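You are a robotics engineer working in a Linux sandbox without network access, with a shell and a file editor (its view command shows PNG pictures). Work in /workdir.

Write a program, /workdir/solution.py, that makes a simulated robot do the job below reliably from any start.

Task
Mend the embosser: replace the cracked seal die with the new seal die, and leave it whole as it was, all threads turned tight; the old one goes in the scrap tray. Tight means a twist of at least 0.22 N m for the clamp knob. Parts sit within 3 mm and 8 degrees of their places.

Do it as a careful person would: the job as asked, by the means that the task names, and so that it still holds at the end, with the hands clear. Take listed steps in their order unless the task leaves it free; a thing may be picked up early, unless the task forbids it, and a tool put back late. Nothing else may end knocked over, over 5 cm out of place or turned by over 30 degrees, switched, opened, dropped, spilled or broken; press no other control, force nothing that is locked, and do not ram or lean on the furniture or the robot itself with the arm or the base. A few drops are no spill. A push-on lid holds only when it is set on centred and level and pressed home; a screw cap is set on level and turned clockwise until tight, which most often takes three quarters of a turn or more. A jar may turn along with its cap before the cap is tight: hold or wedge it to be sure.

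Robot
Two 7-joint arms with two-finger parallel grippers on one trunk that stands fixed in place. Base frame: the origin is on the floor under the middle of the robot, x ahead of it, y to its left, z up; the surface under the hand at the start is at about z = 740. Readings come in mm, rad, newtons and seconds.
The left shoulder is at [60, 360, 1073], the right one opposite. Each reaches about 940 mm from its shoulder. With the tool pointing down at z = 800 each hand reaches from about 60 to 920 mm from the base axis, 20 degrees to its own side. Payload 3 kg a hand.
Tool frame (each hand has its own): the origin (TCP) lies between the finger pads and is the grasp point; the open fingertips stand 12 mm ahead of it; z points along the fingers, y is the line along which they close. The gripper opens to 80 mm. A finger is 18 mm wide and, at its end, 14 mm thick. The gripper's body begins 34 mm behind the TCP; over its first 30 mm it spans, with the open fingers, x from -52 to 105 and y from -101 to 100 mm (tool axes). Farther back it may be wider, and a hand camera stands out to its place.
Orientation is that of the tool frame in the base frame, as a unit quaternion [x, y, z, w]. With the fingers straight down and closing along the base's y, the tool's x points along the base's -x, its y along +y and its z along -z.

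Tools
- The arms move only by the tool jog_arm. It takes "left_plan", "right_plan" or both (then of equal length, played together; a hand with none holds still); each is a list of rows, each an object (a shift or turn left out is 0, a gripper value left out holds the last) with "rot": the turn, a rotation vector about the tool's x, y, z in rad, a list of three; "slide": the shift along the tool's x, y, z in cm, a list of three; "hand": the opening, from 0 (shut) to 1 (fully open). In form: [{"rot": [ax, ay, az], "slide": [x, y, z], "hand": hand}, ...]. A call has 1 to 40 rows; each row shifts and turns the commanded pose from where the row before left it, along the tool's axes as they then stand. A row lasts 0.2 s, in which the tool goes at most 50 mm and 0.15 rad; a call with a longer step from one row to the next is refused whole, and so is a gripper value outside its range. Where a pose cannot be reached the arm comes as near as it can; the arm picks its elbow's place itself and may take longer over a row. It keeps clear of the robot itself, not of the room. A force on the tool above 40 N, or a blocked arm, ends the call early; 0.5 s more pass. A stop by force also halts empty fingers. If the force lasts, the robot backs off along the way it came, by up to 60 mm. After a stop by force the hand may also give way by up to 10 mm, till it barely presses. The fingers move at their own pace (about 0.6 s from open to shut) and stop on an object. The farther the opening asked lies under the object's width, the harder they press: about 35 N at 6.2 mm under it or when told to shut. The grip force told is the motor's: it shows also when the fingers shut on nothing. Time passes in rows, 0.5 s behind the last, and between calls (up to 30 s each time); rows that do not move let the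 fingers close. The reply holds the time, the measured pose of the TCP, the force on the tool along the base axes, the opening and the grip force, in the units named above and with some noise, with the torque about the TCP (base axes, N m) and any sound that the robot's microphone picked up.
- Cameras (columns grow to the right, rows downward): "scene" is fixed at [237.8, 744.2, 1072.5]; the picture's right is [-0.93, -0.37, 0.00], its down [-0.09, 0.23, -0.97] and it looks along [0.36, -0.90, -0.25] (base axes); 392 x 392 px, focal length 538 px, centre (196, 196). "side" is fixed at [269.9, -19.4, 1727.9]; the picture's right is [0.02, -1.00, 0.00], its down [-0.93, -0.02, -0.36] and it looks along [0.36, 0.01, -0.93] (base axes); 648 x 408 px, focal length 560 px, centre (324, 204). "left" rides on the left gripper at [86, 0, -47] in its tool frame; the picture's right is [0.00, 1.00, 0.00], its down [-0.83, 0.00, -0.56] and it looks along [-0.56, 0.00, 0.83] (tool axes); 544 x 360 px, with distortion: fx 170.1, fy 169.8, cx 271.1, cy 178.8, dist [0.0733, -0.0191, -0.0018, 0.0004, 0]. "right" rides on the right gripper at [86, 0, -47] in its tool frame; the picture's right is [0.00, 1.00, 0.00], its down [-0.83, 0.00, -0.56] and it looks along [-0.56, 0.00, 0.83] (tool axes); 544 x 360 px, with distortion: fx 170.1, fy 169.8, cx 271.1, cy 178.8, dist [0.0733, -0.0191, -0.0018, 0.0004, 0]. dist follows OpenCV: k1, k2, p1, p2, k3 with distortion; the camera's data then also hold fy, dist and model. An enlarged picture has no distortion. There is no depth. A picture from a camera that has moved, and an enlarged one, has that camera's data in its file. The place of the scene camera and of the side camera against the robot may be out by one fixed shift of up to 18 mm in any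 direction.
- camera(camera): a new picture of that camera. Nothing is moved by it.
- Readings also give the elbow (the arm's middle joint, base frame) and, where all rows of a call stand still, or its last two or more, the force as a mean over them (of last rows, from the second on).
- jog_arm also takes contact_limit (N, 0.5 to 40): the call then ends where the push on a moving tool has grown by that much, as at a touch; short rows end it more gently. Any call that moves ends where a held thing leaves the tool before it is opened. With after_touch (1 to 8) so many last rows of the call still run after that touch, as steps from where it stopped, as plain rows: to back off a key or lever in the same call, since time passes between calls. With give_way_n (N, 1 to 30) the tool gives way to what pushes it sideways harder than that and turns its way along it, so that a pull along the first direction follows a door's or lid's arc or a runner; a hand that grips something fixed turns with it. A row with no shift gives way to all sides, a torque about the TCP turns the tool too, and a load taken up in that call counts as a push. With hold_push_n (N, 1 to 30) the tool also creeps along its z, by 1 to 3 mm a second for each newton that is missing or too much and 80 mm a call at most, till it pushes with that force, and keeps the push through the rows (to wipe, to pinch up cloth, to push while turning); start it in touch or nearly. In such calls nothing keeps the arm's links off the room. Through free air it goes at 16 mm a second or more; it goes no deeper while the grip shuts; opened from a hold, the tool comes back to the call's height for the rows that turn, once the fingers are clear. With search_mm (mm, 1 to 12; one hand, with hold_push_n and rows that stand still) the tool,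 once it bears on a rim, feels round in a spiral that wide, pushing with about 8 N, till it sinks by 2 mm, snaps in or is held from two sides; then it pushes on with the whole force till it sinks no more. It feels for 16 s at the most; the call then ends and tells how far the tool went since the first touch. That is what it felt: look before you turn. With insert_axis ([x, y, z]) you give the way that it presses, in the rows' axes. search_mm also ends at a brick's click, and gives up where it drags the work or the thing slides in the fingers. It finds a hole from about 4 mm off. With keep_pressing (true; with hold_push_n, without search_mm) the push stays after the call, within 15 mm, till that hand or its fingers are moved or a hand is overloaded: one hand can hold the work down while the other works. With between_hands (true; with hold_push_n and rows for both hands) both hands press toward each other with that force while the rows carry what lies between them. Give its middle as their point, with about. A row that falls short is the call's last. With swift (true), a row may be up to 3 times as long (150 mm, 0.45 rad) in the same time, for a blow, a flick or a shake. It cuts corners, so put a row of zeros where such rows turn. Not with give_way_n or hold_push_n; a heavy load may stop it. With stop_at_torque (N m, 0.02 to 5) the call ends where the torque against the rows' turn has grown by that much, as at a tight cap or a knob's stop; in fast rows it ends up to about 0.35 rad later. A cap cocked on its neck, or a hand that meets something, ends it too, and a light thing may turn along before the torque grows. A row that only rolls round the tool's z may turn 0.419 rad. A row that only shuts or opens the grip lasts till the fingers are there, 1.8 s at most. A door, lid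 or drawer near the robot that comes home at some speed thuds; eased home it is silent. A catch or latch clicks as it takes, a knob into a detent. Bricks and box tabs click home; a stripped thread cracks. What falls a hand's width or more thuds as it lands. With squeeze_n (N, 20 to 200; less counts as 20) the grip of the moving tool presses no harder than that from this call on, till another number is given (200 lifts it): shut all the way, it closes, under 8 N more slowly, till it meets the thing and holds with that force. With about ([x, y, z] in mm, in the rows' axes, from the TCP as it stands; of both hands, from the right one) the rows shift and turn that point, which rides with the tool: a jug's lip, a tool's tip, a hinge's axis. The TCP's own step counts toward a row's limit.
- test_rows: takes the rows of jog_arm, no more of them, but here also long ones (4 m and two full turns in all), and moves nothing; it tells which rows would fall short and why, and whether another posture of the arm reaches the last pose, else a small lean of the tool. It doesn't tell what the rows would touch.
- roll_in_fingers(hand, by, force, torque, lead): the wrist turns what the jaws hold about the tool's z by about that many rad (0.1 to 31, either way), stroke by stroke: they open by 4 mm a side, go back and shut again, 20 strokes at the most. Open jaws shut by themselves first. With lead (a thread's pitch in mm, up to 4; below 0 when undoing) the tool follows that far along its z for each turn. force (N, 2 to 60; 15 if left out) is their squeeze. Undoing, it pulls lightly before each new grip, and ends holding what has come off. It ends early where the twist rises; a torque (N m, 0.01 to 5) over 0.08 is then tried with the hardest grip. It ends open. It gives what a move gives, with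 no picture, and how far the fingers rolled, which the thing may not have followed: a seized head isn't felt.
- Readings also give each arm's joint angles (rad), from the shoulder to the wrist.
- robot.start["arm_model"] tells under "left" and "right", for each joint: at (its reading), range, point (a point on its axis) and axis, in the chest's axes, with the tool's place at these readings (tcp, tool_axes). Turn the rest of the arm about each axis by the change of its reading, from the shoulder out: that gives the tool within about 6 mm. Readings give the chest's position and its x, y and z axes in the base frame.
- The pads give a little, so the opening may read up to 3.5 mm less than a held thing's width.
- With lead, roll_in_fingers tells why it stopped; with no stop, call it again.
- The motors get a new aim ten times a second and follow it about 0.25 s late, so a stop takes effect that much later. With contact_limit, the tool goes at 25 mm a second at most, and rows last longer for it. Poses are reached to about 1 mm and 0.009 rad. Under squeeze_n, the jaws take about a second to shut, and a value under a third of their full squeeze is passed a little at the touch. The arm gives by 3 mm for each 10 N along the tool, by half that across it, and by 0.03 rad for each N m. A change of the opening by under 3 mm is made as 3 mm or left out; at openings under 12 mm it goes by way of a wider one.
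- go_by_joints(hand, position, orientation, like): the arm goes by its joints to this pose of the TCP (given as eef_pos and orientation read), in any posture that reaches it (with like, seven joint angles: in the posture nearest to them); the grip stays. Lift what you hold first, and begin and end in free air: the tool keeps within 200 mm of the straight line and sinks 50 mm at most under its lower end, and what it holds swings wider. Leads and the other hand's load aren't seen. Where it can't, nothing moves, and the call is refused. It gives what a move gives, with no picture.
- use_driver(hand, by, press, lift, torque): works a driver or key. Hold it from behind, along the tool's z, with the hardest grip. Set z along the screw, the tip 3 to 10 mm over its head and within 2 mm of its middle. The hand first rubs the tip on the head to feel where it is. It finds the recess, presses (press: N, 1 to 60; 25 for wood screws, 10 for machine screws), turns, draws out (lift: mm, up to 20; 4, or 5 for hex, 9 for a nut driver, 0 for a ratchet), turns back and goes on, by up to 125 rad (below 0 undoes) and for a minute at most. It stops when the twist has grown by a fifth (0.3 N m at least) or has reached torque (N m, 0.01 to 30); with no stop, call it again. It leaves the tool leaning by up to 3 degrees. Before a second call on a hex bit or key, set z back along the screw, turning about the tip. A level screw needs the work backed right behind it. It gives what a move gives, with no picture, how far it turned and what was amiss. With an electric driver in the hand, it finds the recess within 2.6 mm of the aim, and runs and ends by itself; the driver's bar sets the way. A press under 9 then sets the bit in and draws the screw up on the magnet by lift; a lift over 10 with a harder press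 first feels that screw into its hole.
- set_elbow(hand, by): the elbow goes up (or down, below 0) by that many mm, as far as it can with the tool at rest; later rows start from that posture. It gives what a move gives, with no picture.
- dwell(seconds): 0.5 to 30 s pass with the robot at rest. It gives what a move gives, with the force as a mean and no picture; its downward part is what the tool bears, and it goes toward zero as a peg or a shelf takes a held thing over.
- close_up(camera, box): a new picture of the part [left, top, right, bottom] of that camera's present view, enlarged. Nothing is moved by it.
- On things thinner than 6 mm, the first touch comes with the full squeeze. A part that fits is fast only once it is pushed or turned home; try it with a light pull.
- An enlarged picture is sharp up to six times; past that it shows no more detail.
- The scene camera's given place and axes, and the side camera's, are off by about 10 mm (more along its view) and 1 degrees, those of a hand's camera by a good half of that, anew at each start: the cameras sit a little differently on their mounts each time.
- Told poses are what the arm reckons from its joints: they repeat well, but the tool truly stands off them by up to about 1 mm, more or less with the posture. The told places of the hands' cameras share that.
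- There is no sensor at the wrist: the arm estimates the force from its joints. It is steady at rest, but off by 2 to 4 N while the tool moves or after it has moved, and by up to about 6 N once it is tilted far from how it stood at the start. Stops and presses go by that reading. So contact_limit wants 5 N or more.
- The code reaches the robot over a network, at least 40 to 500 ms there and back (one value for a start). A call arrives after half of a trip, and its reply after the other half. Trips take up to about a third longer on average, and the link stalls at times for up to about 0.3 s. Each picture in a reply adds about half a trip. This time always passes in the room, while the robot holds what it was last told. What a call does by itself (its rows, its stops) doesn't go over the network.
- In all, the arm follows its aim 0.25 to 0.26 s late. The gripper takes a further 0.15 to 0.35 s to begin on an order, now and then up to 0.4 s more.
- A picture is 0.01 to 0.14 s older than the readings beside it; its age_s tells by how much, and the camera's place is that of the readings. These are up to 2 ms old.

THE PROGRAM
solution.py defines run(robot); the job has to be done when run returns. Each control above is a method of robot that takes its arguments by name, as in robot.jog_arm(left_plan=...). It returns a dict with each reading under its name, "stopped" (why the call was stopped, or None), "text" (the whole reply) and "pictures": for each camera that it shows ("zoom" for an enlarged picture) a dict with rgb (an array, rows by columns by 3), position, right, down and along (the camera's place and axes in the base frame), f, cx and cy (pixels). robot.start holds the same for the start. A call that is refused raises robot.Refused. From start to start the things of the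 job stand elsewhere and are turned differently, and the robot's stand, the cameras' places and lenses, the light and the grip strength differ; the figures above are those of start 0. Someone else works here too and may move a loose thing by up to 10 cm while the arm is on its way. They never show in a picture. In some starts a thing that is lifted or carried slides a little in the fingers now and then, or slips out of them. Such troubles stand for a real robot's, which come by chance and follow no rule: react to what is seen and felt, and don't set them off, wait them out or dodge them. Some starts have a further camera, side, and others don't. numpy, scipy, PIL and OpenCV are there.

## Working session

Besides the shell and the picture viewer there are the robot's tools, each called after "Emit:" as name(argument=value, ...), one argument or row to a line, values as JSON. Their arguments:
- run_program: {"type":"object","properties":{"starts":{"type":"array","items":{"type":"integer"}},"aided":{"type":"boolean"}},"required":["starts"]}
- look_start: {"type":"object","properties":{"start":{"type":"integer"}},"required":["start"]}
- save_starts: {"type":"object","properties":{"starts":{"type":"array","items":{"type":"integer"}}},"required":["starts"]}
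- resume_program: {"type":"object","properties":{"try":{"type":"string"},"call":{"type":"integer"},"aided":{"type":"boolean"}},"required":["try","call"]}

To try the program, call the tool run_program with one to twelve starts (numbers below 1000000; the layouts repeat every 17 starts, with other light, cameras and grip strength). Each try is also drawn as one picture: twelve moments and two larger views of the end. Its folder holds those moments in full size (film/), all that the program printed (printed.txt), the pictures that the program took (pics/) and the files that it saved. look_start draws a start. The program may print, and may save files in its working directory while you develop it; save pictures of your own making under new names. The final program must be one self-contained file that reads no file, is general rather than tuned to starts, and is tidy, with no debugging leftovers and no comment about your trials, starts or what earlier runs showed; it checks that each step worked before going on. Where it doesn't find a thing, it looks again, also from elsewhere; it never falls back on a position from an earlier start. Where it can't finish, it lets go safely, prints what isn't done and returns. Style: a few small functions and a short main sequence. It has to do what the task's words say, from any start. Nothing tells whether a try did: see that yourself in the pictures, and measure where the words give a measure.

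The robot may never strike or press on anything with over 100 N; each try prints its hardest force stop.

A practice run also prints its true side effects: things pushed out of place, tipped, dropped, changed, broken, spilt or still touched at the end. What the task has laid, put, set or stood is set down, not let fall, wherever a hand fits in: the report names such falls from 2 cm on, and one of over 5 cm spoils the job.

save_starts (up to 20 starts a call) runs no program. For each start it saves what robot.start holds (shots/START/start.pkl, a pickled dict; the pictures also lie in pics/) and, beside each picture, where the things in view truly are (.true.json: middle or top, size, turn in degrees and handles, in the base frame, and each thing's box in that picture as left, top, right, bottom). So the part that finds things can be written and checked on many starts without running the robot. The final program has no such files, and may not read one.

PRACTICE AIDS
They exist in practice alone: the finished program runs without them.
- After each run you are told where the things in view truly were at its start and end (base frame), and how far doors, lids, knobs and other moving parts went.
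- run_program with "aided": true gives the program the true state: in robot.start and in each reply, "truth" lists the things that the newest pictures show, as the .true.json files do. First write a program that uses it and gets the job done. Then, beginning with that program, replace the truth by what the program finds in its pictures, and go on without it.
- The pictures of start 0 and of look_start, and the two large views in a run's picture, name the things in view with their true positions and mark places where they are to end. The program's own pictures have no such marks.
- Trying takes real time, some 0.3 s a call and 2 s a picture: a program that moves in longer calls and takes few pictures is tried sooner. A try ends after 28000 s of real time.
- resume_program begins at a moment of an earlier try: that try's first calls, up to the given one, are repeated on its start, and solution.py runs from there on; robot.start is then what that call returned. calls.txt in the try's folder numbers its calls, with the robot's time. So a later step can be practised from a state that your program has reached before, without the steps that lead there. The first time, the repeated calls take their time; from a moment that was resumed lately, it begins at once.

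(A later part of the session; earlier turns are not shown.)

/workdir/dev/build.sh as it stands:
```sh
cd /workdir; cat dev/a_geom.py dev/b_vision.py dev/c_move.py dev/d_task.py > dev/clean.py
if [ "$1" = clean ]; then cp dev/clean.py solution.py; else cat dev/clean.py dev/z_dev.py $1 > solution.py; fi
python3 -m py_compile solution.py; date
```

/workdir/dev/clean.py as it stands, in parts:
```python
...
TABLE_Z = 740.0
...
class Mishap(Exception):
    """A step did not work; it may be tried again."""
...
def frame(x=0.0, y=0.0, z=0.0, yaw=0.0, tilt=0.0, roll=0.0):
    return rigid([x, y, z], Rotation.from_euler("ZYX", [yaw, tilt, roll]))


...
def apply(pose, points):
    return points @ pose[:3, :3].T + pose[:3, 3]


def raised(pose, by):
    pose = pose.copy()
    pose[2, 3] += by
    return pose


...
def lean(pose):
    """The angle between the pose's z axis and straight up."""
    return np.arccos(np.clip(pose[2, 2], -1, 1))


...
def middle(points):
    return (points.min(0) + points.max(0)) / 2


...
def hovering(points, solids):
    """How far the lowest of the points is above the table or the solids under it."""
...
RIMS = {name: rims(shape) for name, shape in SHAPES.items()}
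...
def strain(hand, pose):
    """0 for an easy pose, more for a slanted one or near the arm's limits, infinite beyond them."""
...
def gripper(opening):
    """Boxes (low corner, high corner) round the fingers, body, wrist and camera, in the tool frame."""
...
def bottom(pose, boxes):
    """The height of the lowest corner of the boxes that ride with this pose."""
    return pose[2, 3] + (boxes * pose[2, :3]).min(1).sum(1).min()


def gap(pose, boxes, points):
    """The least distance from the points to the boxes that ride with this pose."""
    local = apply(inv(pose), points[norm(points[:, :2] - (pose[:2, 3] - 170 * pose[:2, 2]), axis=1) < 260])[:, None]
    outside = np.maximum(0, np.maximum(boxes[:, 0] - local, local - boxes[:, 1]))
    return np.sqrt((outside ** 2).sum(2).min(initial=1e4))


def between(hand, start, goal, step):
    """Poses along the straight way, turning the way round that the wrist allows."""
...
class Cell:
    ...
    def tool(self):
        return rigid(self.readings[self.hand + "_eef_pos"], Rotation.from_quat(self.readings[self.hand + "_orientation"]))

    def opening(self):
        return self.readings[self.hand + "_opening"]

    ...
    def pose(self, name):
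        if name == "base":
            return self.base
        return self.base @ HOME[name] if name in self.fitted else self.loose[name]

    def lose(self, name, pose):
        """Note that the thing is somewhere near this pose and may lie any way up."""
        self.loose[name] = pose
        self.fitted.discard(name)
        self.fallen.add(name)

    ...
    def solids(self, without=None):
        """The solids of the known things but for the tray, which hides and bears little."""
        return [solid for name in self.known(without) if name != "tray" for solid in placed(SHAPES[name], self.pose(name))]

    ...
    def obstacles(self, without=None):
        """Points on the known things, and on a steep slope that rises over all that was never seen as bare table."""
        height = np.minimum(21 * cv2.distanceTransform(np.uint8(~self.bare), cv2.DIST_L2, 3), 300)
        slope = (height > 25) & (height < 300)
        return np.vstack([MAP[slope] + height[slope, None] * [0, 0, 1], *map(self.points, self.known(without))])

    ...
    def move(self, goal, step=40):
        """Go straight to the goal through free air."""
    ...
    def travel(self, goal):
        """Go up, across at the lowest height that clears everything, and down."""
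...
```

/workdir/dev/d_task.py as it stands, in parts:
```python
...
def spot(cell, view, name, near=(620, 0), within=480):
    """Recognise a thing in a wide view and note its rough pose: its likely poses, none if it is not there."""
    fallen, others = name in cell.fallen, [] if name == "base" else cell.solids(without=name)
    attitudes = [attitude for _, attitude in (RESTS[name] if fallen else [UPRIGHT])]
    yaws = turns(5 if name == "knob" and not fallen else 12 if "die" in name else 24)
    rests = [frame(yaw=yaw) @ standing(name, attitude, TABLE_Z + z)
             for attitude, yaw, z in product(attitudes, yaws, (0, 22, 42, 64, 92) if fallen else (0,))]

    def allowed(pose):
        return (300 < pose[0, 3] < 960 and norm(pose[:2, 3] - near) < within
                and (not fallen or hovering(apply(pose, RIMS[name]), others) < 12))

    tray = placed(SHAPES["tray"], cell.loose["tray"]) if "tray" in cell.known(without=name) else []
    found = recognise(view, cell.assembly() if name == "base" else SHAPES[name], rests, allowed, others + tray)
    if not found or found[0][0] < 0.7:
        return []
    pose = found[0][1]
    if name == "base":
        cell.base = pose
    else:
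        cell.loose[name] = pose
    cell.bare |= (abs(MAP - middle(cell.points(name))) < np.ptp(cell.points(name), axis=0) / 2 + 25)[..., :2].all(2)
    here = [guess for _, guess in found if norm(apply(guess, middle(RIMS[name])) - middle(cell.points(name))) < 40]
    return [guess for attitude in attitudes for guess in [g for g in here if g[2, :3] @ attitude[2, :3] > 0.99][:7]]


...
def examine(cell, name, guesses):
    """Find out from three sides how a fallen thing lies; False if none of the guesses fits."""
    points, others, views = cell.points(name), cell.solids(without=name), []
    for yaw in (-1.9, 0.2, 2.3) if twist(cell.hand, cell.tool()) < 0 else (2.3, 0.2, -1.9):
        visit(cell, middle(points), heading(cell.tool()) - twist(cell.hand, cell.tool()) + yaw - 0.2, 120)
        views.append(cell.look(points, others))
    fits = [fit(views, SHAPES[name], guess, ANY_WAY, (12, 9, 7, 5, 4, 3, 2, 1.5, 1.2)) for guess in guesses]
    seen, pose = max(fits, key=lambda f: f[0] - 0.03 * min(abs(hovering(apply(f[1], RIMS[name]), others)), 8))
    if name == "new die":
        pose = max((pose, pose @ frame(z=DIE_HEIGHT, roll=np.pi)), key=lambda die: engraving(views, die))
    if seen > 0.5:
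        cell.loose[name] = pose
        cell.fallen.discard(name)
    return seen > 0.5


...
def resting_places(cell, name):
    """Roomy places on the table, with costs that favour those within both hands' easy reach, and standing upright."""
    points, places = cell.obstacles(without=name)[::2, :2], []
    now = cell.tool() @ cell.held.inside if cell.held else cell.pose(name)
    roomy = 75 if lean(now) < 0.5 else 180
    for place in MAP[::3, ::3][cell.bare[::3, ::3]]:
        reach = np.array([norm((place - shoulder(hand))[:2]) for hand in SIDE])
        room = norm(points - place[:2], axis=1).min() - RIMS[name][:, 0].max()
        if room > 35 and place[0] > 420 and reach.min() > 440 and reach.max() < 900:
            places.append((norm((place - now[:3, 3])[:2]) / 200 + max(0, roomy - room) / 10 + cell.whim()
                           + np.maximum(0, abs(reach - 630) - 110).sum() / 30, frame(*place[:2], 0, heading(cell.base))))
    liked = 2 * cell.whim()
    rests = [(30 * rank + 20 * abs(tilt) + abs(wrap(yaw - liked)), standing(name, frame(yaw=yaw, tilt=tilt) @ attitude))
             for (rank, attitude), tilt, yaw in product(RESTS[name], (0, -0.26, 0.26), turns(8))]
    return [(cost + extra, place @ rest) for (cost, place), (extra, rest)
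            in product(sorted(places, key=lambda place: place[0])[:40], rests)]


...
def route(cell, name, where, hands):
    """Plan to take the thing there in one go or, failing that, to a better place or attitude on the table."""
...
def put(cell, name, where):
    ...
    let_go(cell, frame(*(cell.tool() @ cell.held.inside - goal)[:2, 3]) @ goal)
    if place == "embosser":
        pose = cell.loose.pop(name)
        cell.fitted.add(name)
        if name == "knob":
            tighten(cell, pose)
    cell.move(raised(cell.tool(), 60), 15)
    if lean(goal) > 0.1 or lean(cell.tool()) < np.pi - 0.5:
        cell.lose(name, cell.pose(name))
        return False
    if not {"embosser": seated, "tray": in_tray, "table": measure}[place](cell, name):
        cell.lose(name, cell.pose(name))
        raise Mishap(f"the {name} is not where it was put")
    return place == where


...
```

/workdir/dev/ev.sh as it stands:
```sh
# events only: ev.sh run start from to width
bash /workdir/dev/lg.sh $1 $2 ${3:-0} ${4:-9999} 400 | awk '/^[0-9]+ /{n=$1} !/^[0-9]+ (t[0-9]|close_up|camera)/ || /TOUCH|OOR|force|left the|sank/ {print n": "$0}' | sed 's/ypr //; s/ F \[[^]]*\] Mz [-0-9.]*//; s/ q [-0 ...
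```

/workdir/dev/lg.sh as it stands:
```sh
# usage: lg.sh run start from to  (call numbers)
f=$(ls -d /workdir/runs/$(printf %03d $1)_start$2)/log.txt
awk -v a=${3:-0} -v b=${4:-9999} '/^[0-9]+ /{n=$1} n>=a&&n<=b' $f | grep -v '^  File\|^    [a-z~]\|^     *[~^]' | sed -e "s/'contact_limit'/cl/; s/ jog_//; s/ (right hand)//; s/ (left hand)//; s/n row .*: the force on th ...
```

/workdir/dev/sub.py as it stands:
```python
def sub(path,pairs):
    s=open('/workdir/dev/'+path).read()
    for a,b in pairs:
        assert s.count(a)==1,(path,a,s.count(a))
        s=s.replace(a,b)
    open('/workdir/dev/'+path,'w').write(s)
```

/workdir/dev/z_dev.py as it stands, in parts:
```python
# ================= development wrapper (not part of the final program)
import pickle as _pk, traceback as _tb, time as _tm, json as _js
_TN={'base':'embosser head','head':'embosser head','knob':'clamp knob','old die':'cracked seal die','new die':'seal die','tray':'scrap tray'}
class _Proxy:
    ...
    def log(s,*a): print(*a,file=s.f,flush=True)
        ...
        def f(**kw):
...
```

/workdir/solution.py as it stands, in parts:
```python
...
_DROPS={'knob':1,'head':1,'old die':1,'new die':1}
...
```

View /tmp/m.png

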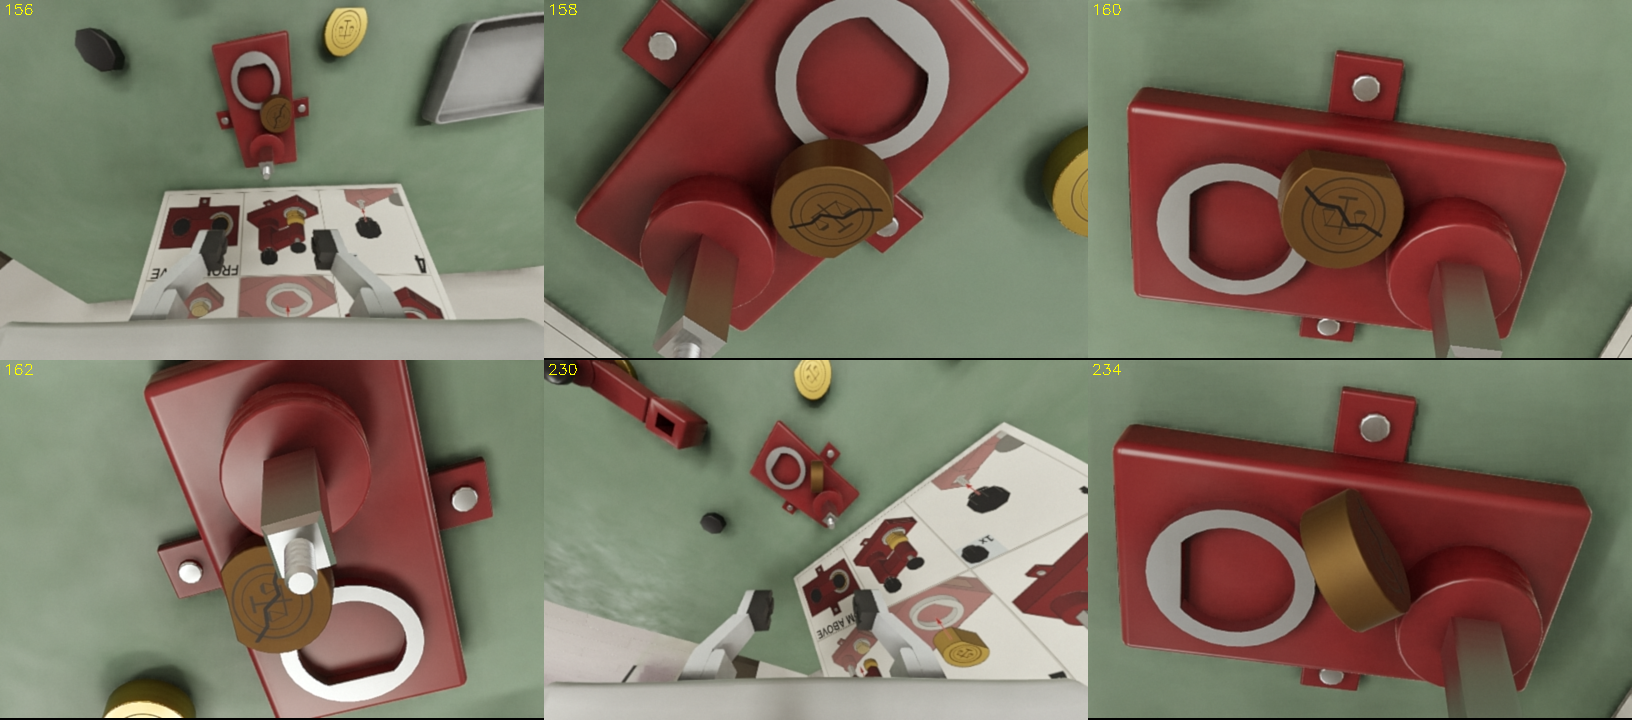

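```bash
cd /workdir && python3 - <<'E'
import sys; sys.path.insert(0,'dev')
from sub import sub
sub('d_task.py',[('''        return (300 < pose[0, 3] < 960 and norm(pose[:2, 3] - near) < within
                and (not fallen or hovering(apply(pose, RIMS[name]), others) < 12))
''','''        if not 300 < pose[0, 3] < 960 or norm(pose[:2, 3] - near) > within:
            return False
        points = apply(pose, RIMS[name])
        return not fallen or hovering(points, others) < 12 and hovering(middle(points)[None], others) > 0
'''),
('''        cell.lose(name, cell.pose(name))
        return False
    if not''','''        cell.lose(name, cell.pose(name))
        if place == "table":
            return False
    if not''')])
E
sed -i '/if n>280: break/d' dev/t_exam.py; bash dev/build.sh dev/y_drop.py; timeout 550 python3 dev/t_exam.py 25_3 2>&1 | cut -c1-230 | sed 's/np.float64//g' | head -60
```

```text
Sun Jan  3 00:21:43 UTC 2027
25_3:31 knob spot 0.95 [ 634.7 -182.   751.9] lean 180 n35 5s TRUE [637.0, -178.0, 752.0] tilt 0 n31
25_3:33 knob spot 0.88 [ 635.5 -175.3  751.9] lean 180 n35 7s TRUE [637.0, -178.0, 752.0] tilt 0 n33
      examine True [ 637.9 -178.1  751.3] lean   1 {0: (0.96, -0.9), 120: (0.64, -4.6), 90: (0.62, -3.4), 60: (0.58, -3.9), 30: (0.56, -4.9), 180: (0.79, 6.0)}
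25_3:71 head spot 0.86 [ 534.3 -133.5  759.8] lean  90 n21 8s TRUE [535.0, -118.0, 760.0] tilt 93 n71
25_3:73 head spot 0.65  n0 6s TRUE [535.0, -118.0, 760.0] tilt 93 n73
25_3:76 head spot 0.86 [ 534.2 -136.3  759.8] lean  90 n21 9s TRUE [535.0, -118.0, 760.0] tilt 93 n76
25_3:78 head spot 0.85 [ 535.  -134.7  759.8] lean  90 n21 8s TRUE [535.0, -118.0, 760.0] tilt 93 n78
      examine True [ 534.4 -132.3  760.1] lean  93 {0: (0.19, -18.4), 30: (0.19, -14.1), 90: (0.75, -0.4), 120: (0.16, -25.2), 60: (0.22, -30.9)}
25_3:103 head spot 0.80 [541.7 -51.5 780.4] lean   0 n21 7s TRUE [541.0, -49.0, 766.0] tilt 0 n103
      examine True [541.  -49.4 780.4] lean   0 {0: (0.86, -0.1), 90: (0.28, 13.1), 120: (0.21, -2.7)}
25_3:154 old die spot 0.99 [674.4  21.9 780.2] lean  90 n21 1s TRUE [676.0, 18.0, 772.0] tilt 11 n154
25_3:156 old die spot 0.99 [675.8  18.1 780.2] lean  90 n21 1s TRUE [676.0, 18.0, 772.0] tilt 11 n156
      examine True [676.6  17.3 771.5] lean  11 {0: (0.89, 0.4), 120: (0.56, -6.1), 60: (0.52, -6.4), 90: (0.48, -4.7), 150: (0.65, -10.4), 30: (0.63, -11.1)}
25_3:165 old die spot 0.97 [678.5  17.8 780.2] lean  90 n21 1s TRUE [676.0, 18.0, 772.0] tilt 11 n165
      examine True [676.2  17.5 771.4] lean  11 {0: (0.93, 0.6), 120: (0.5, -14.1), 90: (0.47, -7.8), 60: (0.47, -7.0), 150: (0.51, -6.8)}
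25_3:173 old die spot 0.99 [674.7  17.4 780.2] lean  90 n21 1s TRUE [676.0, 18.0, 772.0] tilt 11 n173
      examine True [676.3  17.4 771.3] lean  10 {0: (0.94, 0.5), 120: (0.54, -11.0), 60: (0.53, -2.9), 90: (0.47, -5.7)}
25_3:182 old die spot 0.98 [677.9  18.7 780.2] lean  90 n21 1s TRUE [676.0, 18.0, 772.0] tilt 11 n182
      examine True [676.2  17.4 771.4] lean  11 {0: (0.89, 0.3), 60: (0.51, -9.8), 90: (0.46, -7.0), 120: (0.54, -6.5)}
25_3:193 old die spot 0.98 [675.2  17.5 780.2] lean  90 n21 1s TRUE [676.0, 18.0, 772.0] tilt 11 n193
      examine True [676.3  17.7 771. ] lean  10 {0: (0.93, 0.4), 60: (0.46, -8.2), 120: (0.44, -6.9), 90: (0.48, -9.8), 150: (0.59, -11.3)}
25_3:202 old die spot 0.97 [677.9  18.3 780.2] lean  90 n21 1s TRUE [676.0, 18.0, 772.0] tilt 11 n202
      examine True [676.3  17.6 771.3] lean  10 {0: (0.96, 0.6), 90: (0.47, -5.1), 30: (0.48, -2.8), 150: (0.5, -2.3), 120: (0.44, -8.7), 60: (0.43, -9.2)}
25_3:210 old die spot 0.99 [674.7  17.5 780.2] lean  90 n21 1s TRUE [676.0, 18.0, 772.0] tilt 11 n210
      examine True [676.4  17.4 771.2] lean  11 {0: (0.89, 0.3), 30: (0.62, -11.3), 60: (0.56, -6.4), 120: (0.56, -6.1), 90: (0.36, -7.5), 150: (0.65, -10.6)}
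25_3:230 old die spot 0.93 [679.6  20.  780.2] lean  90 n21 1s TRUE [680.0, 22.0, 778.0] tilt 90 n230
      examine True [679.8  21.3 777.7] lean  90 {30: (0.53, -0.1), 90: (0.98, -0.3), 120: (0.41, -4.5)}
25_3:239 old die spot 0.88 [679.8  20.4 780.2] lean  90 n21 1s TRUE [680.0, 22.0, 778.0] tilt 90 n239
      examine True [679.7  21.6 777.6] lean  91 {60: (0.55, -7.1), 30: (0.53, -1.3), 90: (0.95, -0.5)}
25_3:263 old die spot 0.82 [ 618.2 -413.2  747.6] lean   0 n21 0s TRUE [616.0, -415.0, 748.0] tilt 0 n263
25_3:265 old die spot 0.95 [ 619.4 -414.7  747.6] lean   0 n21 0s TRUE [616.0, -415.0, 748.0] tilt 0 n265
      examine True [ 617.8 -413.4  747.1] lean   0 {0: (0.97, -0.6), 90: (0.53, -10.9), 60: (0.46, -10.0), 120: (0.47, -11.3)}
25_3:300 old die spot 0.95 [ 601.7 -310.8  747.6] lean   0 n21 1s TRUE [603.0, -309.0, 748.0] tilt 180 n300
      examine True [ 601.6 -310.9  747.3] lean   0 {0: (0.97, -0.4), 90: (0.42, -6.2), 120: (0.5, -14.9), 60: (0.46, -16.2)}
25_3:378 old die spot 0.95 [673.8 281.5 758.2] lean  90 n21 1s TRUE [674.0, 277.0, 752.0] tilt 180 n378
      examine True [674.2 277.1 751.5] lean   1 {0: (0.94, 3.7), 60: (0.45, -7.3), 90: (0.47, -10.0), 120: (0.55, -7.4)}
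25_3:399 old die spot 0.95 [677.6 276.2 758.2] lean  90 n21 0s TRUE [676.0, 273.0, 752.0] tilt 180 n399
      examine True [676.4 272.2 751.5] lean   1 {0: (0.94, 3.7), 90: (0.64, -6.8), 120: (0.52, -6.8), 60: (0.47, -10.7)}
25_3:428 new die spot 0.84 [638.9  58.3 747.6] lean 180 n28 1s TRUE [640.0, 59.0, 757.0] tilt 37 n428
      examine True [639.2  57.  757.2] lean  35 {30: (0.87, -1.0), 120: (0.51, -4.8), 90: (0.48, -3.3), 150: (0.9, -0.8)}
```

```bash
cd /workdir && python3 - <<'E'
import sys; sys.path.insert(0,'dev')
from sub import sub
sub('d_task.py',[('''    seen, pose = max(fits, key=lambda f: f[0] - 0.03 * min(abs(hovering(apply(f[1], RIMS[name]), others)), 8))
''','''    scores = [seen - 0.03 * min(abs(hovering(apply(pose, RIMS[name]), others)), 8) for seen, pose in fits]
    if max(scores) < 0.52:
        return False
    pose = fits[np.argmax(scores)][1]
'''),
('''    if seen > 0.5:
        cell.loose[name] = pose
        cell.fallen.discard(name)
    return seen > 0.5
''','''    cell.loose[name] = pose
    cell.fallen.discard(name)
    return True
'''),
('''    roomy = 75 if lean(now) < 0.5 else 180
''','''    roomy, nearest = (75, 440) if lean(now) < 0.5 else (180, 500)
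'''),
('reach.min() > 440 and','reach.min() > nearest and')])
E
cat > dev/y_drop.py <<'E'

# ---- practice only: lets parts fall, to exercise the recovery
_PLAN=[('knob','table'),('head','table'),('old die','tray'),('new die','embosser'),('head','embosser'),('knob','embosser')]
_N=3; _TILT=0.35
_put=put; _rng=[None]; _DROPS=set()
def put(cell,name,where):
    if _rng[0] is None:
        _rng[0]=np.random.default_rng(int(cell.robot.start['pictures']['left']['rgb'].sum())%100000+1)
        _DROPS.update(_PLAN[i] for i in _rng[0].choice(6,_N,replace=False))
    r=_rng[0]
    if (name,where) in _DROPS:
        _DROPS.discard((name,where))
        place,_,grip,grasp,goal=route(cell,name,where,[cell.hand])
        a,b=cell.tool(),goal@grasp
        t=r.choice([0,1,r.uniform(0,0.3),r.uniform(0.7,1),r.uniform(0,1)])
        p=between(cell.hand,a,b,2); p=p[int(t*(len(p)-1))]
        load=apply(cell.held.inside,RIMS[name]); boxes=np.r_[gripper(cell.opening()+14),[[load.min(0),load.max(0)]]]
        p=raised(p,10)
        while gap(p,boxes,cell.obstacles())<8: p=raised(p,5)
        p=raised(p,r.uniform(0,25))
        cell.travel(p)
        q=raised(p,5)@frame(tilt=r.uniform(-_TILT,_TILT*0.4),roll=r.uniform(-0.3,0.3)*_TILT)
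        if strain(cell.hand,q)<np.inf and gap(q,boxes,cell.obstacles())>5 and bottom(q,boxes)>TABLE_Z+5: cell.move(q)
        held,cell.held=cell.held,None; pose=cell.tool()@held.inside
        cell.grip(grip.width+14)
        cell.loose[name]=raised(pose,-max(0,hovering(apply(pose,RIMS[name]),cell.solids()))); cell.fallen.add(name)
        _P.log('!!!!! TEST DROP',name,where,'t %.2f'%t,np.round(pose[:3,3]),'lean %.0f'%np.degrees(lean(pose)))
        cell.move(raised(p,25))
        raise Mishap(f'test drop of the {name} on the way to the {where}')
    return _put(cell,name,where)
E
sed -i 's/^import pickle as _pk,/import warnings as _w; _w.simplefilter("ignore")\nimport pickle as _pk,/' dev/z_dev.py
bash dev/build.sh dev/y_drop.py
```

```text
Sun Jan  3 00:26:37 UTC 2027
```

Emit:
run_program(
  starts=[1,2,4,6,8,9],
  aided=true,
)

```text
start 1: the program ran to its end; ended at 880 s after 316 calls; force stops 1, the hardest at 56 N; side effects: none; picture: runs/026_start1/film.png
truly, at the start (base frame, mm): seal die middle [793.0, -17.0, 748.0], turned 139.0 degrees; embosser head middle [680.0, -50.0, 806.0], turned -90.0 degrees; clamp knob middle [720.0, -50.0, 842.0], turned -90.0 degrees; cracked seal die middle [642.0, -50.0, 768.0], turned -90.0 degrees; scrap tray top [675.0, 230.0, 744.0], turned -90.0 degrees; embosser plunger middle [640.0, -50.0, 815.0], slid to -0.0 (shut 0.0, open 4.0); scrap tray middle [675.0, 230.0, 754.0], turned -90.0 degrees
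truly, at the end (base frame, mm): seal die middle [643.0, -50.0, 768.0], turned -91.0 degrees; embosser head middle [680.0, -50.0, 806.0], turned -90.0 degrees; clamp knob middle [720.0, -50.0, 842.0], turned -31.0 degrees; cracked seal die middle [662.0, 198.0, 762.0], turned 162.0 degrees; scrap tray top [675.0, 231.0, 744.0], turned -90.0 degrees; scrap tray middle [675.0, 231.0, 754.0], turned -90.0 degrees
truly, parts that move: embosser plunger slides from 0 (shut) to 4 (open) mm: -0 at the start, -0 to -0 on the way, -0 at the end
Trying again: test drop of the knob on the way to the table
Trying again: the knob did not come off
Trying again: test drop of the old die on the way to the tray
Trying again: the old die cannot be reached
Trying again: the old die cannot be reached
Trying again: the old die cannot be reached
Trying again: test drop of the knob on the way to the embosser
The embosser is mended.

start 2: the program ran to its end; ended at 790 s after 287 calls; force stops 0; side effects: none; picture: runs/026_start2/film.png
truly, at the start (base frame, mm): seal die middle [666.0, 124.0, 748.0], turned 116.0 degrees; embosser head middle [730.0, 0.0, 806.0], turned -90.0 degrees; clamp knob middle [770.0, 0.0, 842.0], turned -90.0 degrees; cracked seal die middle [692.0, 0.0, 768.0], turned -90.0 degrees; scrap tray top [725.0, 280.0, 744.0], turned -90.0 degrees; scrap tray middle [725.0, 280.0, 754.0], turned -90.0 degrees; embosser plunger middle [690.0, 0.0, 815.0], slid to -0.0 (shut 0.0, open 4.0)
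truly, at the end (base frame, mm): seal die middle [693.0, 0.0, 768.0], turned -91.0 degrees; embosser head middle [730.0, 0.0, 806.0], turned -90.0 degrees; clamp knob middle [770.0, 0.0, 842.0], turned 11.0 degrees; cracked seal die middle [725.0, 279.0, 752.0], turned -89.0 degrees; scrap tray top [722.0, 279.0, 744.0], turned -90.0 degrees; scrap tray middle [722.0, 279.0, 754.0], turned -90.0 degrees
truly, parts that move: embosser plunger slides from 0 (shut) to 4 (open) mm: -0 at the start, -0 to -0 on the way, -0 at the end
Trying again: test drop of the knob on the way to the table
Trying again: test drop of the old die on the way to the tray
Trying again: the old die slipped out of the fingers
Trying again: the new die slipped out of the fingers
Trying again: test drop of the head on the way to the embosser
The embosser is mended.

start 4: the program ran to its end; ended at 771 s after 363 calls; force stops 0; side effects: none; picture: runs/026_start4/film.png
truly, at the start (base frame, mm): seal die middle [690.0, -242.0, 748.0], turned 44.0 degrees; embosser head middle [630.0, -150.0, 806.0], turned -90.0 degrees; clamp knob middle [670.0, -150.0, 842.0], turned -90.0 degrees; cracked seal die middle [592.0, -150.0, 768.0], turned -90.0 degrees; scrap tray top [625.0, 130.0, 744.0], turned -90.0 degrees; scrap tray middle [625.0, 130.0, 754.0], turned -90.0 degrees; embosser plunger middle [590.0, -150.0, 815.0], slid to -0.0 (shut 0.0, open 4.0)
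truly, at the end (base frame, mm): seal die middle [593.0, -150.0, 768.0], turned -91.0 degrees; embosser head middle [630.0, -150.0, 806.0], turned -90.0 degrees; clamp knob middle [898.0, 318.0, 752.0], turned -80.0 degrees; cracked seal die middle [625.0, 129.0, 752.0], turned -60.0 degrees; scrap tray top [627.0, 130.0, 744.0], turned -91.0 degrees; embosser plunger middle [590.0, -150.0, 814.0], slid to -0.0 (shut 0.0, open 4.0); scrap tray middle [627.0, 130.0, 754.0], turned -91.0 degrees
truly, parts that move: embosser plunger slides from 0 (shut) to 4 (open) mm: -0 at the start, -0 to -0 on the way, -0 at the end
Trying again: test drop of the head on the way to the table
Trying again: test drop of the old die on the way to the tray
Trying again: test drop of the knob on the way to the embosser
Trying again: there is no place to look from
Trying again: there is no place to look from
Trying again: there is no place to look from
Trying again: there is no place to look from
Trying again: there is no place to look from
Trying again: there is no place to look from
Trying again: there is no place to look from
Trying again: there is no place to look from
Trying again: there is no place to look from
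Trying again: there is no place to look from
Trying again: there is no place to look from
Stopped: the knob could not be brought to the embosser. Not done: knob to the embosser

start 6: the program ran to its end; ended at 879 s after 350 calls; force stops 0; side effects: none; picture: runs/026_start6/film.png
truly, at the start (base frame, mm): seal die middle [713.0, -168.0, 748.0], turned -12.0 degrees; embosser head middle [730.0, -50.0, 806.0], turned -90.0 degrees; clamp knob middle [770.0, -50.0, 842.0], turned -90.0 degrees; cracked seal die middle [692.0, -50.0, 768.0], turned -90.0 degrees; scrap tray top [725.0, 230.0, 744.0], turned -90.0 degrees; embosser plunger middle [690.0, -50.0, 815.0], slid to -0.0 (shut 0.0, open 4.0); scrap tray middle [725.0, 230.0, 754.0], turned -90.0 degrees
truly, at the end (base frame, mm): seal die middle [693.0, -50.0, 768.0], turned -91.0 degrees; embosser head middle [730.0, -50.0, 806.0], turned -90.0 degrees; clamp knob middle [689.0, 147.0, 756.0], turned -122.0 degrees; cracked seal die middle [728.0, 232.0, 752.0], turned -61.0 degrees; scrap tray top [725.0, 231.0, 744.0], turned -90.0 degrees; scrap tray middle [725.0, 231.0, 754.0], turned -90.0 degrees
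truly, parts that move: embosser plunger slides from 0 (shut) to 4 (open) mm: -0 at the start, -0 to -0 on the way, -0 at the end
Trying again: test drop of the new die on the way to the embosser
Trying again: test drop of the head on the way to the embosser
Trying again: test drop of the knob on the way to the embosser
Trying again: the knob cannot be reached
Trying again: the knob cannot be reached
Trying again: the knob cannot be reached
Trying again: the knob cannot be reached
Trying again: the knob cannot be reached
Trying again: the knob cannot be reached
Trying again: the knob cannot be reached
Trying again: the knob cannot be reached
Trying again: the knob cannot be reached
Trying again: the knob cannot be reached
Trying again: the knob cannot be reached
Stopped: the knob could not be brought to the embosser. Not done: knob to the embosser

start 8: the program ran to its end; ended at 624 s after 255 calls; force stops 0; side effects: none; picture: runs/026_start8/film.png
truly, at the start (base frame, mm): seal die middle [588.0, -165.0, 748.0], turned -10.0 degrees; embosser head middle [580.0, -50.0, 806.0], turned -90.0 degrees; clamp knob middle [620.0, -50.0, 842.0], turned -90.0 degrees; cracked seal die middle [542.0, -50.0, 768.0], turned -90.0 degrees; scrap tray top [575.0, 230.0, 744.0], turned -90.0 degrees; embosser plunger middle [540.0, -50.0, 815.0], slid to -0.0 (shut 0.0, open 4.0); scrap tray middle [575.0, 230.0, 754.0], turned -90.0 degrees; leaflet middle [840.0, -51.0, 873.0], turned -94.0 degrees
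truly, at the end (base frame, mm): seal die middle [542.0, -51.0, 768.0], turned -90.0 degrees; embosser head middle [580.0, -50.0, 806.0], turned -90.0 degrees; clamp knob middle [895.0, 381.0, 752.0], turned 60.0 degrees; cracked seal die middle [577.0, 231.0, 752.0], turned -60.0 degrees; scrap tray top [575.0, 230.0, 744.0], turned -90.0 degrees; scrap tray middle [575.0, 230.0, 754.0], turned -90.0 degrees
truly, parts that move: embosser plunger slides from 0 (shut) to 4 (open) mm: -0 at the start, -0 to -0 on the way, -0 at the end
Trying again: test drop of the head on the way to the table
Trying again: test drop of the new die on the way to the embosser
Trying again: test drop of the knob on the way to the embosser
Trying again: there is no place to look from
Trying again: there is no place to look from
Trying again: there is no place to look from
Trying again: there is no place to look from
Trying again: there is no place to look from
Trying again: there is no place to look from
Trying again: there is no place to look from
Trying again: there is no place to look from
Trying again: there is no place to look from
Trying again: there is no place to look from
Trying again: there is no place to look from
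Stopped: the knob could not be brought to the embosser. Not done: knob to the embosser

start 9: the program ran to its end; ended at 868 s after 243 calls; force stops 0; side effects: none; picture: runs/026_start9/film.png
truly, at the start (base frame, mm): seal die middle [704.0, -256.0, 748.0], turned 119.0 degrees; embosser head middle [730.0, -100.0, 806.0], turned -90.0 degrees; clamp knob middle [770.0, -100.0, 842.0], turned -90.0 degrees; cracked seal die middle [692.0, -100.0, 768.0], turned -90.0 degrees; scrap tray top [725.0, 180.0, 744.0], turned -90.0 degrees; scrap tray middle [725.0, 180.0, 754.0], turned -90.0 degrees; embosser plunger middle [690.0, -100.0, 815.0], slid to -0.0 (shut 0.0, open 4.0)
truly, at the end (base frame, mm): seal die middle [692.0, -100.0, 768.0], turned -90.0 degrees; embosser head middle [730.0, -100.0, 806.0], turned -90.0 degrees; clamp knob middle [770.0, -100.0, 842.0], turned -33.0 degrees; cracked seal die middle [723.0, 178.0, 752.0], turned 121.0 degrees; scrap tray top [725.0, 180.0, 744.0], turned -90.0 degrees; scrap tray middle [725.0, 180.0, 754.0], turned -90.0 degrees
truly, parts that move: embosser plunger slides from 0 (shut) to 4 (open) mm: -0 at the start, -0 to -0 on the way, -0 at the end
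Trying again: test drop of the new die on the way to the embosser
Trying again: test drop of the head on the way to the embosser
Trying again: test drop of the knob on the way to the embosser
The embosser is mended.
```

```bash
cd /workdir && for s in 4 8 6; do echo "== $s"; bash dev/ev.sh 26 $s 0 9999 200 | grep -v 'FIT\|engraving' | awk '/TEST DROP knob emb/{p=1} p' | cut -c1-185 | head -14; done; echo == 1;  bash dev/ev.sh 26 1 0 9999 230 | grep -v 'FIT\|engraving' | awk '/TEST DROP knob tab/{p=1} p' | cut -c1-220 | head -24
```

```text
== 4
335: !!!!! TEST DROP knob embosser t 1.00 [ 669. -147. 864.] lean 9
336: >>> Trying again: test drop of the knob on the way to the embosser
339:  spot knob 35 [0.73] knob at [ 628.2 -111.9 779.3] [ 75. -90. 0.] MID [ 624.1 -124. 779.3] lean 90 TRUE [898.0 318.0 752.0] yaw -80.0 tilt 0 (n339) 3.8s
341:  spot knob 35 [0.71] knob at [ 587.6 -132.7 779.3] [-105. -90. 0.] MID [ 591.7 -120.6 779.3] lean 90 TRUE [898.0 318.0 752.0] yaw -80.0 tilt 0 (n341) 5.2s
347:  examine False [0.27 0.27 0.27 0.27 0.26 0.25 0.25 0.23 'of 35'] knob at [ 587.6 -132.7 779.3] [-105. -90. 0.] MID [ 591.7 -120.6 779.3] lean 90 TRUE [898.0 318.0 752.0] yaw -80.0 
349:  spot knob 0 [0.64] 4.3s
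352:  spot knob 35 [0.82] knob at [885.3 321.5 749.6] [-15. 57.3 0. ] MID [896.5 318. 758.2] lean 57 TRUE [898.0 318.0 752.0] yaw -80.0 tilt 0 (n352) 4.2s
352: >>> Trying again: there is no place to look from
353: >>> Trying again: there is no place to look from
354: >>> Trying again: there is no place to look from
355: >>> Trying again: there is no place to look from
356: >>> Trying again: there is no place to look from
357: >>> Trying again: there is no place to look from
358: >>> Trying again: there is no place to look from
== 8
237: !!!!! TEST DROP knob embosser t 0.80 [632. -24. 881.] lean 17
238: >>> Trying again: test drop of the knob on the way to the embosser
241:  spot knob 0 [0.63] 4.3s
244:  spot knob 35 [0.82] knob at [877.1 373.9 749.6] [-15. 57.3 0. ] MID [888.3 370.4 758.2] lean 57 TRUE [895.0 381.0 752.0] yaw 60.0 tilt 180 (n244) 5.3s
244: >>> Trying again: there is no place to look from
245: >>> Trying again: there is no place to look from
246: >>> Trying again: there is no place to look from
247: >>> Trying again: there is no place to look from
248: >>> Trying again: there is no place to look from
249: >>> Trying again: there is no place to look from
250: >>> Trying again: there is no place to look from
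251: >>> Trying again: there is no place to look from
252: >>> Trying again: there is no place to look from
253: >>> Trying again: there is no place to look from
== 6
238: !!!!! TEST DROP knob embosser t 0.93 [755. -45. 863.] lean 3
239: >>> Trying again: test drop of the knob on the way to the embosser
242:  spot knob 35 [0.8] knob at [680. 143.1 757.3] [-165. -90. 0.] MID [692.1 147.2 757.3] lean 90 TRUE [689.0 147.0 756.0] yaw -122.0 tilt 51 (n242) 4.9s
244:  spot knob 35 [0.86] knob at [677.3 151.6 757.3] [150. -90. 0.] MID [688.8 143.7 757.3] lean 90 TRUE [689.0 147.0 756.0] yaw -122.0 tilt 51 (n244) 2.9s
250:  examine True [0.82 0.82 0.82 0.82 0.82 0.81 0.81 0.81 'of 35'] knob at [682.6 154.1 748. ] [132.6 -49.9 1.2] MID [691.1 145.4 757.6] lean 50 TRUE [689.0 147.0 756.0] yaw -122.0 ti
250: >>> Trying again: the knob cannot be reached
254:  spot knob 35 [0.95] knob at [690. 145.9 763.8] [180. 0. 180.] MID [690. 145.9 751.9] lean 180 TRUE [689.0 147.0 756.0] yaw -122.0 tilt 51 (n254) 5.4s
260:  examine True [0.82 0.82 0.81 0.81 0.8 0.8 0.74 0.74 'of 35'] knob at [682.4 154. 748. ] [131.7 -49.9 2.5] MID [691. 145.4 757.5] lean 50 TRUE [689.0 147.0 756.0] yaw -122.0 tilt 5
260: >>> Trying again: the knob cannot be reached
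264:  spot knob 35 [0.89] knob at [679.8 153.8 749.6] [-30. 57.3 0. ] MID [690.1 146.9 758.2] lean 57 TRUE [689.0 147.0 756.0] yaw -122.0 tilt 51 (n264) 3.6s
270:  examine True [0.79 0.79 0.79 0.79 0.79 0.79 0.79 0.79 'of 35'] knob at [682.5 154. 748.2] [ 9.3 34.4 38.1] MID [690.9 145.5 757.9] lean 50 TRUE [689.0 147.0 756.0] yaw -122.0 tilt
270: >>> Trying again: the knob cannot be reached
274:  spot knob 35 [0.95] knob at [690.3 147. 763.8] [-150. 0. -180.] MID [690.4 147. 751.9] lean 180 TRUE [689.0 147.0 756.0] yaw -122.0 tilt 51 (n274) 3.9s
280:  examine True [0.73 0.72 0.72 0.72 0.72 0.71 0.71 0.71 'of 35'] knob at [682.3 153.9 747.8] [ 9.6 35. 38.5] MID [690.8 145.4 757.5] lean 50 TRUE [689.0 147.0 756.0] yaw -122.0 tilt
== 1
23: !!!!! TEST DROP knob table t 0.00 [719. -51. 877.] lean 0
24: >>> Trying again: test drop of the knob on the way to the table
27:  spot knob 35 [0.94] knob at [716. -52.9 855.8] [180. 0. 180.] MID [716. -52.9 843.9] lean 180 TRUE [720.0 -50.0 849.0] yaw -59.0 tilt 0 (n27) 3.6s
33:  examine True [0.88 0.88 0.88 0.88 0.88 0.88 0.88 0.65 'of 35'] knob at [719.8 -50.4 837. ] [-1.721e+02 -1.000e-01 1.700e+00] ERR [-0.2 -0.4 0. ] -0.6 2.9s
33:  route knob table -> table right grip w35 grasp yaw -0 lean 0 goal [560. 80. 740.] yaw 0 lean 0 0.2s
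33:  route knob table -> table right grip w35 grasp yaw -0 lean 0 goal [560. 80. 740.] yaw 0 lean 0 0.1s
36:  measure True [0.76] knob at [720. -50.4 837. ] [-1.714e+02 -1.000e-01 1.700e+00] ERR [ 0. -0.4 0. ] 0.1 0.1s
39: 39 roll t263 r {'by': -31 'lead': -1.25 'force': 30} [704.4 -72.3 855.7] yaw -122 op 0.0 25.7 on the tool passed its limit at 56 N (the readings are from after the stop) ['fingers rolled: -3.176' 'strokes: 3']
40: 40 roll t265 r {'by': -31 'lead': -1.25 'force': 30} [704.4 -72.3 855.7] yaw -122 op 0.0 25.6 the jaws are shut and hold nothing ['fingers rolled: 0.0' 'strokes: 0']
41: 41 roll t267 r {'by': -31 'lead': -1.25 'force': 30} [704.4 -72.3 855.7] yaw -122 op 0.0 25.4 the jaws are shut and hold nothing ['fingers rolled: 0.0' 'strokes: 0']
42: 42 roll t269 r {'by': -31 'lead': -1.25 'force': 30} [704.4 -72.3 855.7] yaw -122 op 0.0 25.8 the jaws are shut and hold nothing ['fingers rolled: 0.0' 'strokes: 0']
43: 43 roll t271 r {'by': -31 'lead': -1.25 'force': 45} [704.4 -72.3 855.7] yaw -122 op 0.0 25.9 the jaws are shut and hold nothing ['fingers rolled: 0.0' 'strokes: 0']
44: 44 roll t273 r {'by': -31 'lead': -1.25 'force': 60} [704.4 -72.3 855.7] yaw -122 op 0.0 25.3 the jaws are shut and hold nothing ['fingers rolled: 0.0' 'strokes: 0']
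45: 45 roll t275 r {'by': -31 'lead': -1.25 'force': 60} [704.4 -72.3 855.7] yaw -122 op 0.0 26.1 the jaws are shut and hold nothing ['fingers rolled: 0.0' 'strokes: 0']
45: >>> Trying again: the knob did not come off
47:  route knob table -> table right grip w35 grasp yaw -0 lean 0 goal [500. 20. 740.] yaw 45 lean 0 0.2s
49:  spot knob 35 [0.93] knob at [715.5 -52.5 855.8] [-165. 0. -180.] MID [715.7 -52.7 843.9] lean 180 TRUE [720.0 -50.0 849.0] yaw -95.0 tilt 0 (n49) 5.3s
55:  examine True [0.87 0.87 0.87 0.87 0.87 0.87 0.87 0.67 'of 35'] knob at [719.6 -50.4 837.2] [62. 1.2 -0.3] ERR [-0.4 -0.4 0.2] -0.5 2.9s
55:  route knob table -> table right grip w35 grasp yaw -45 lean 0 goal [500. -40. 740.] yaw 0 lean 0 0.1s
58:  measure True [0.97] knob at [720.1 -50.4 837.2] [62.3 1.2 -0.3] ERR [ 0.1 -0.4 0.2] -0.2 0.1s
61: 61 roll t312 r {'by': -31 'lead': -1.25 'force': 30} [719.9 -50.1 861.2] yaw -123 op 35.0 28.0 it has come off its thread and is still held ['fingers rolled: -3.84' 'strokes: 2']
63:  route knob table -> table right grip w35 grasp yaw -45 lean 0 goal [500. -40. 740.] yaw 45 lean 0 0.1s
67:  load [0.81 0.78 0.73] EXPECT knob at [501.1 -39.4 759.9] [44.8 -0.5 0. ] ERR [ 0.1 0.6 -1.1] 0.3 
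69: 69 t327 r 3 {cl: 6} [502.7 -39.1 758.3] yaw -0 op 35.0 34.3 TOUCH 
```

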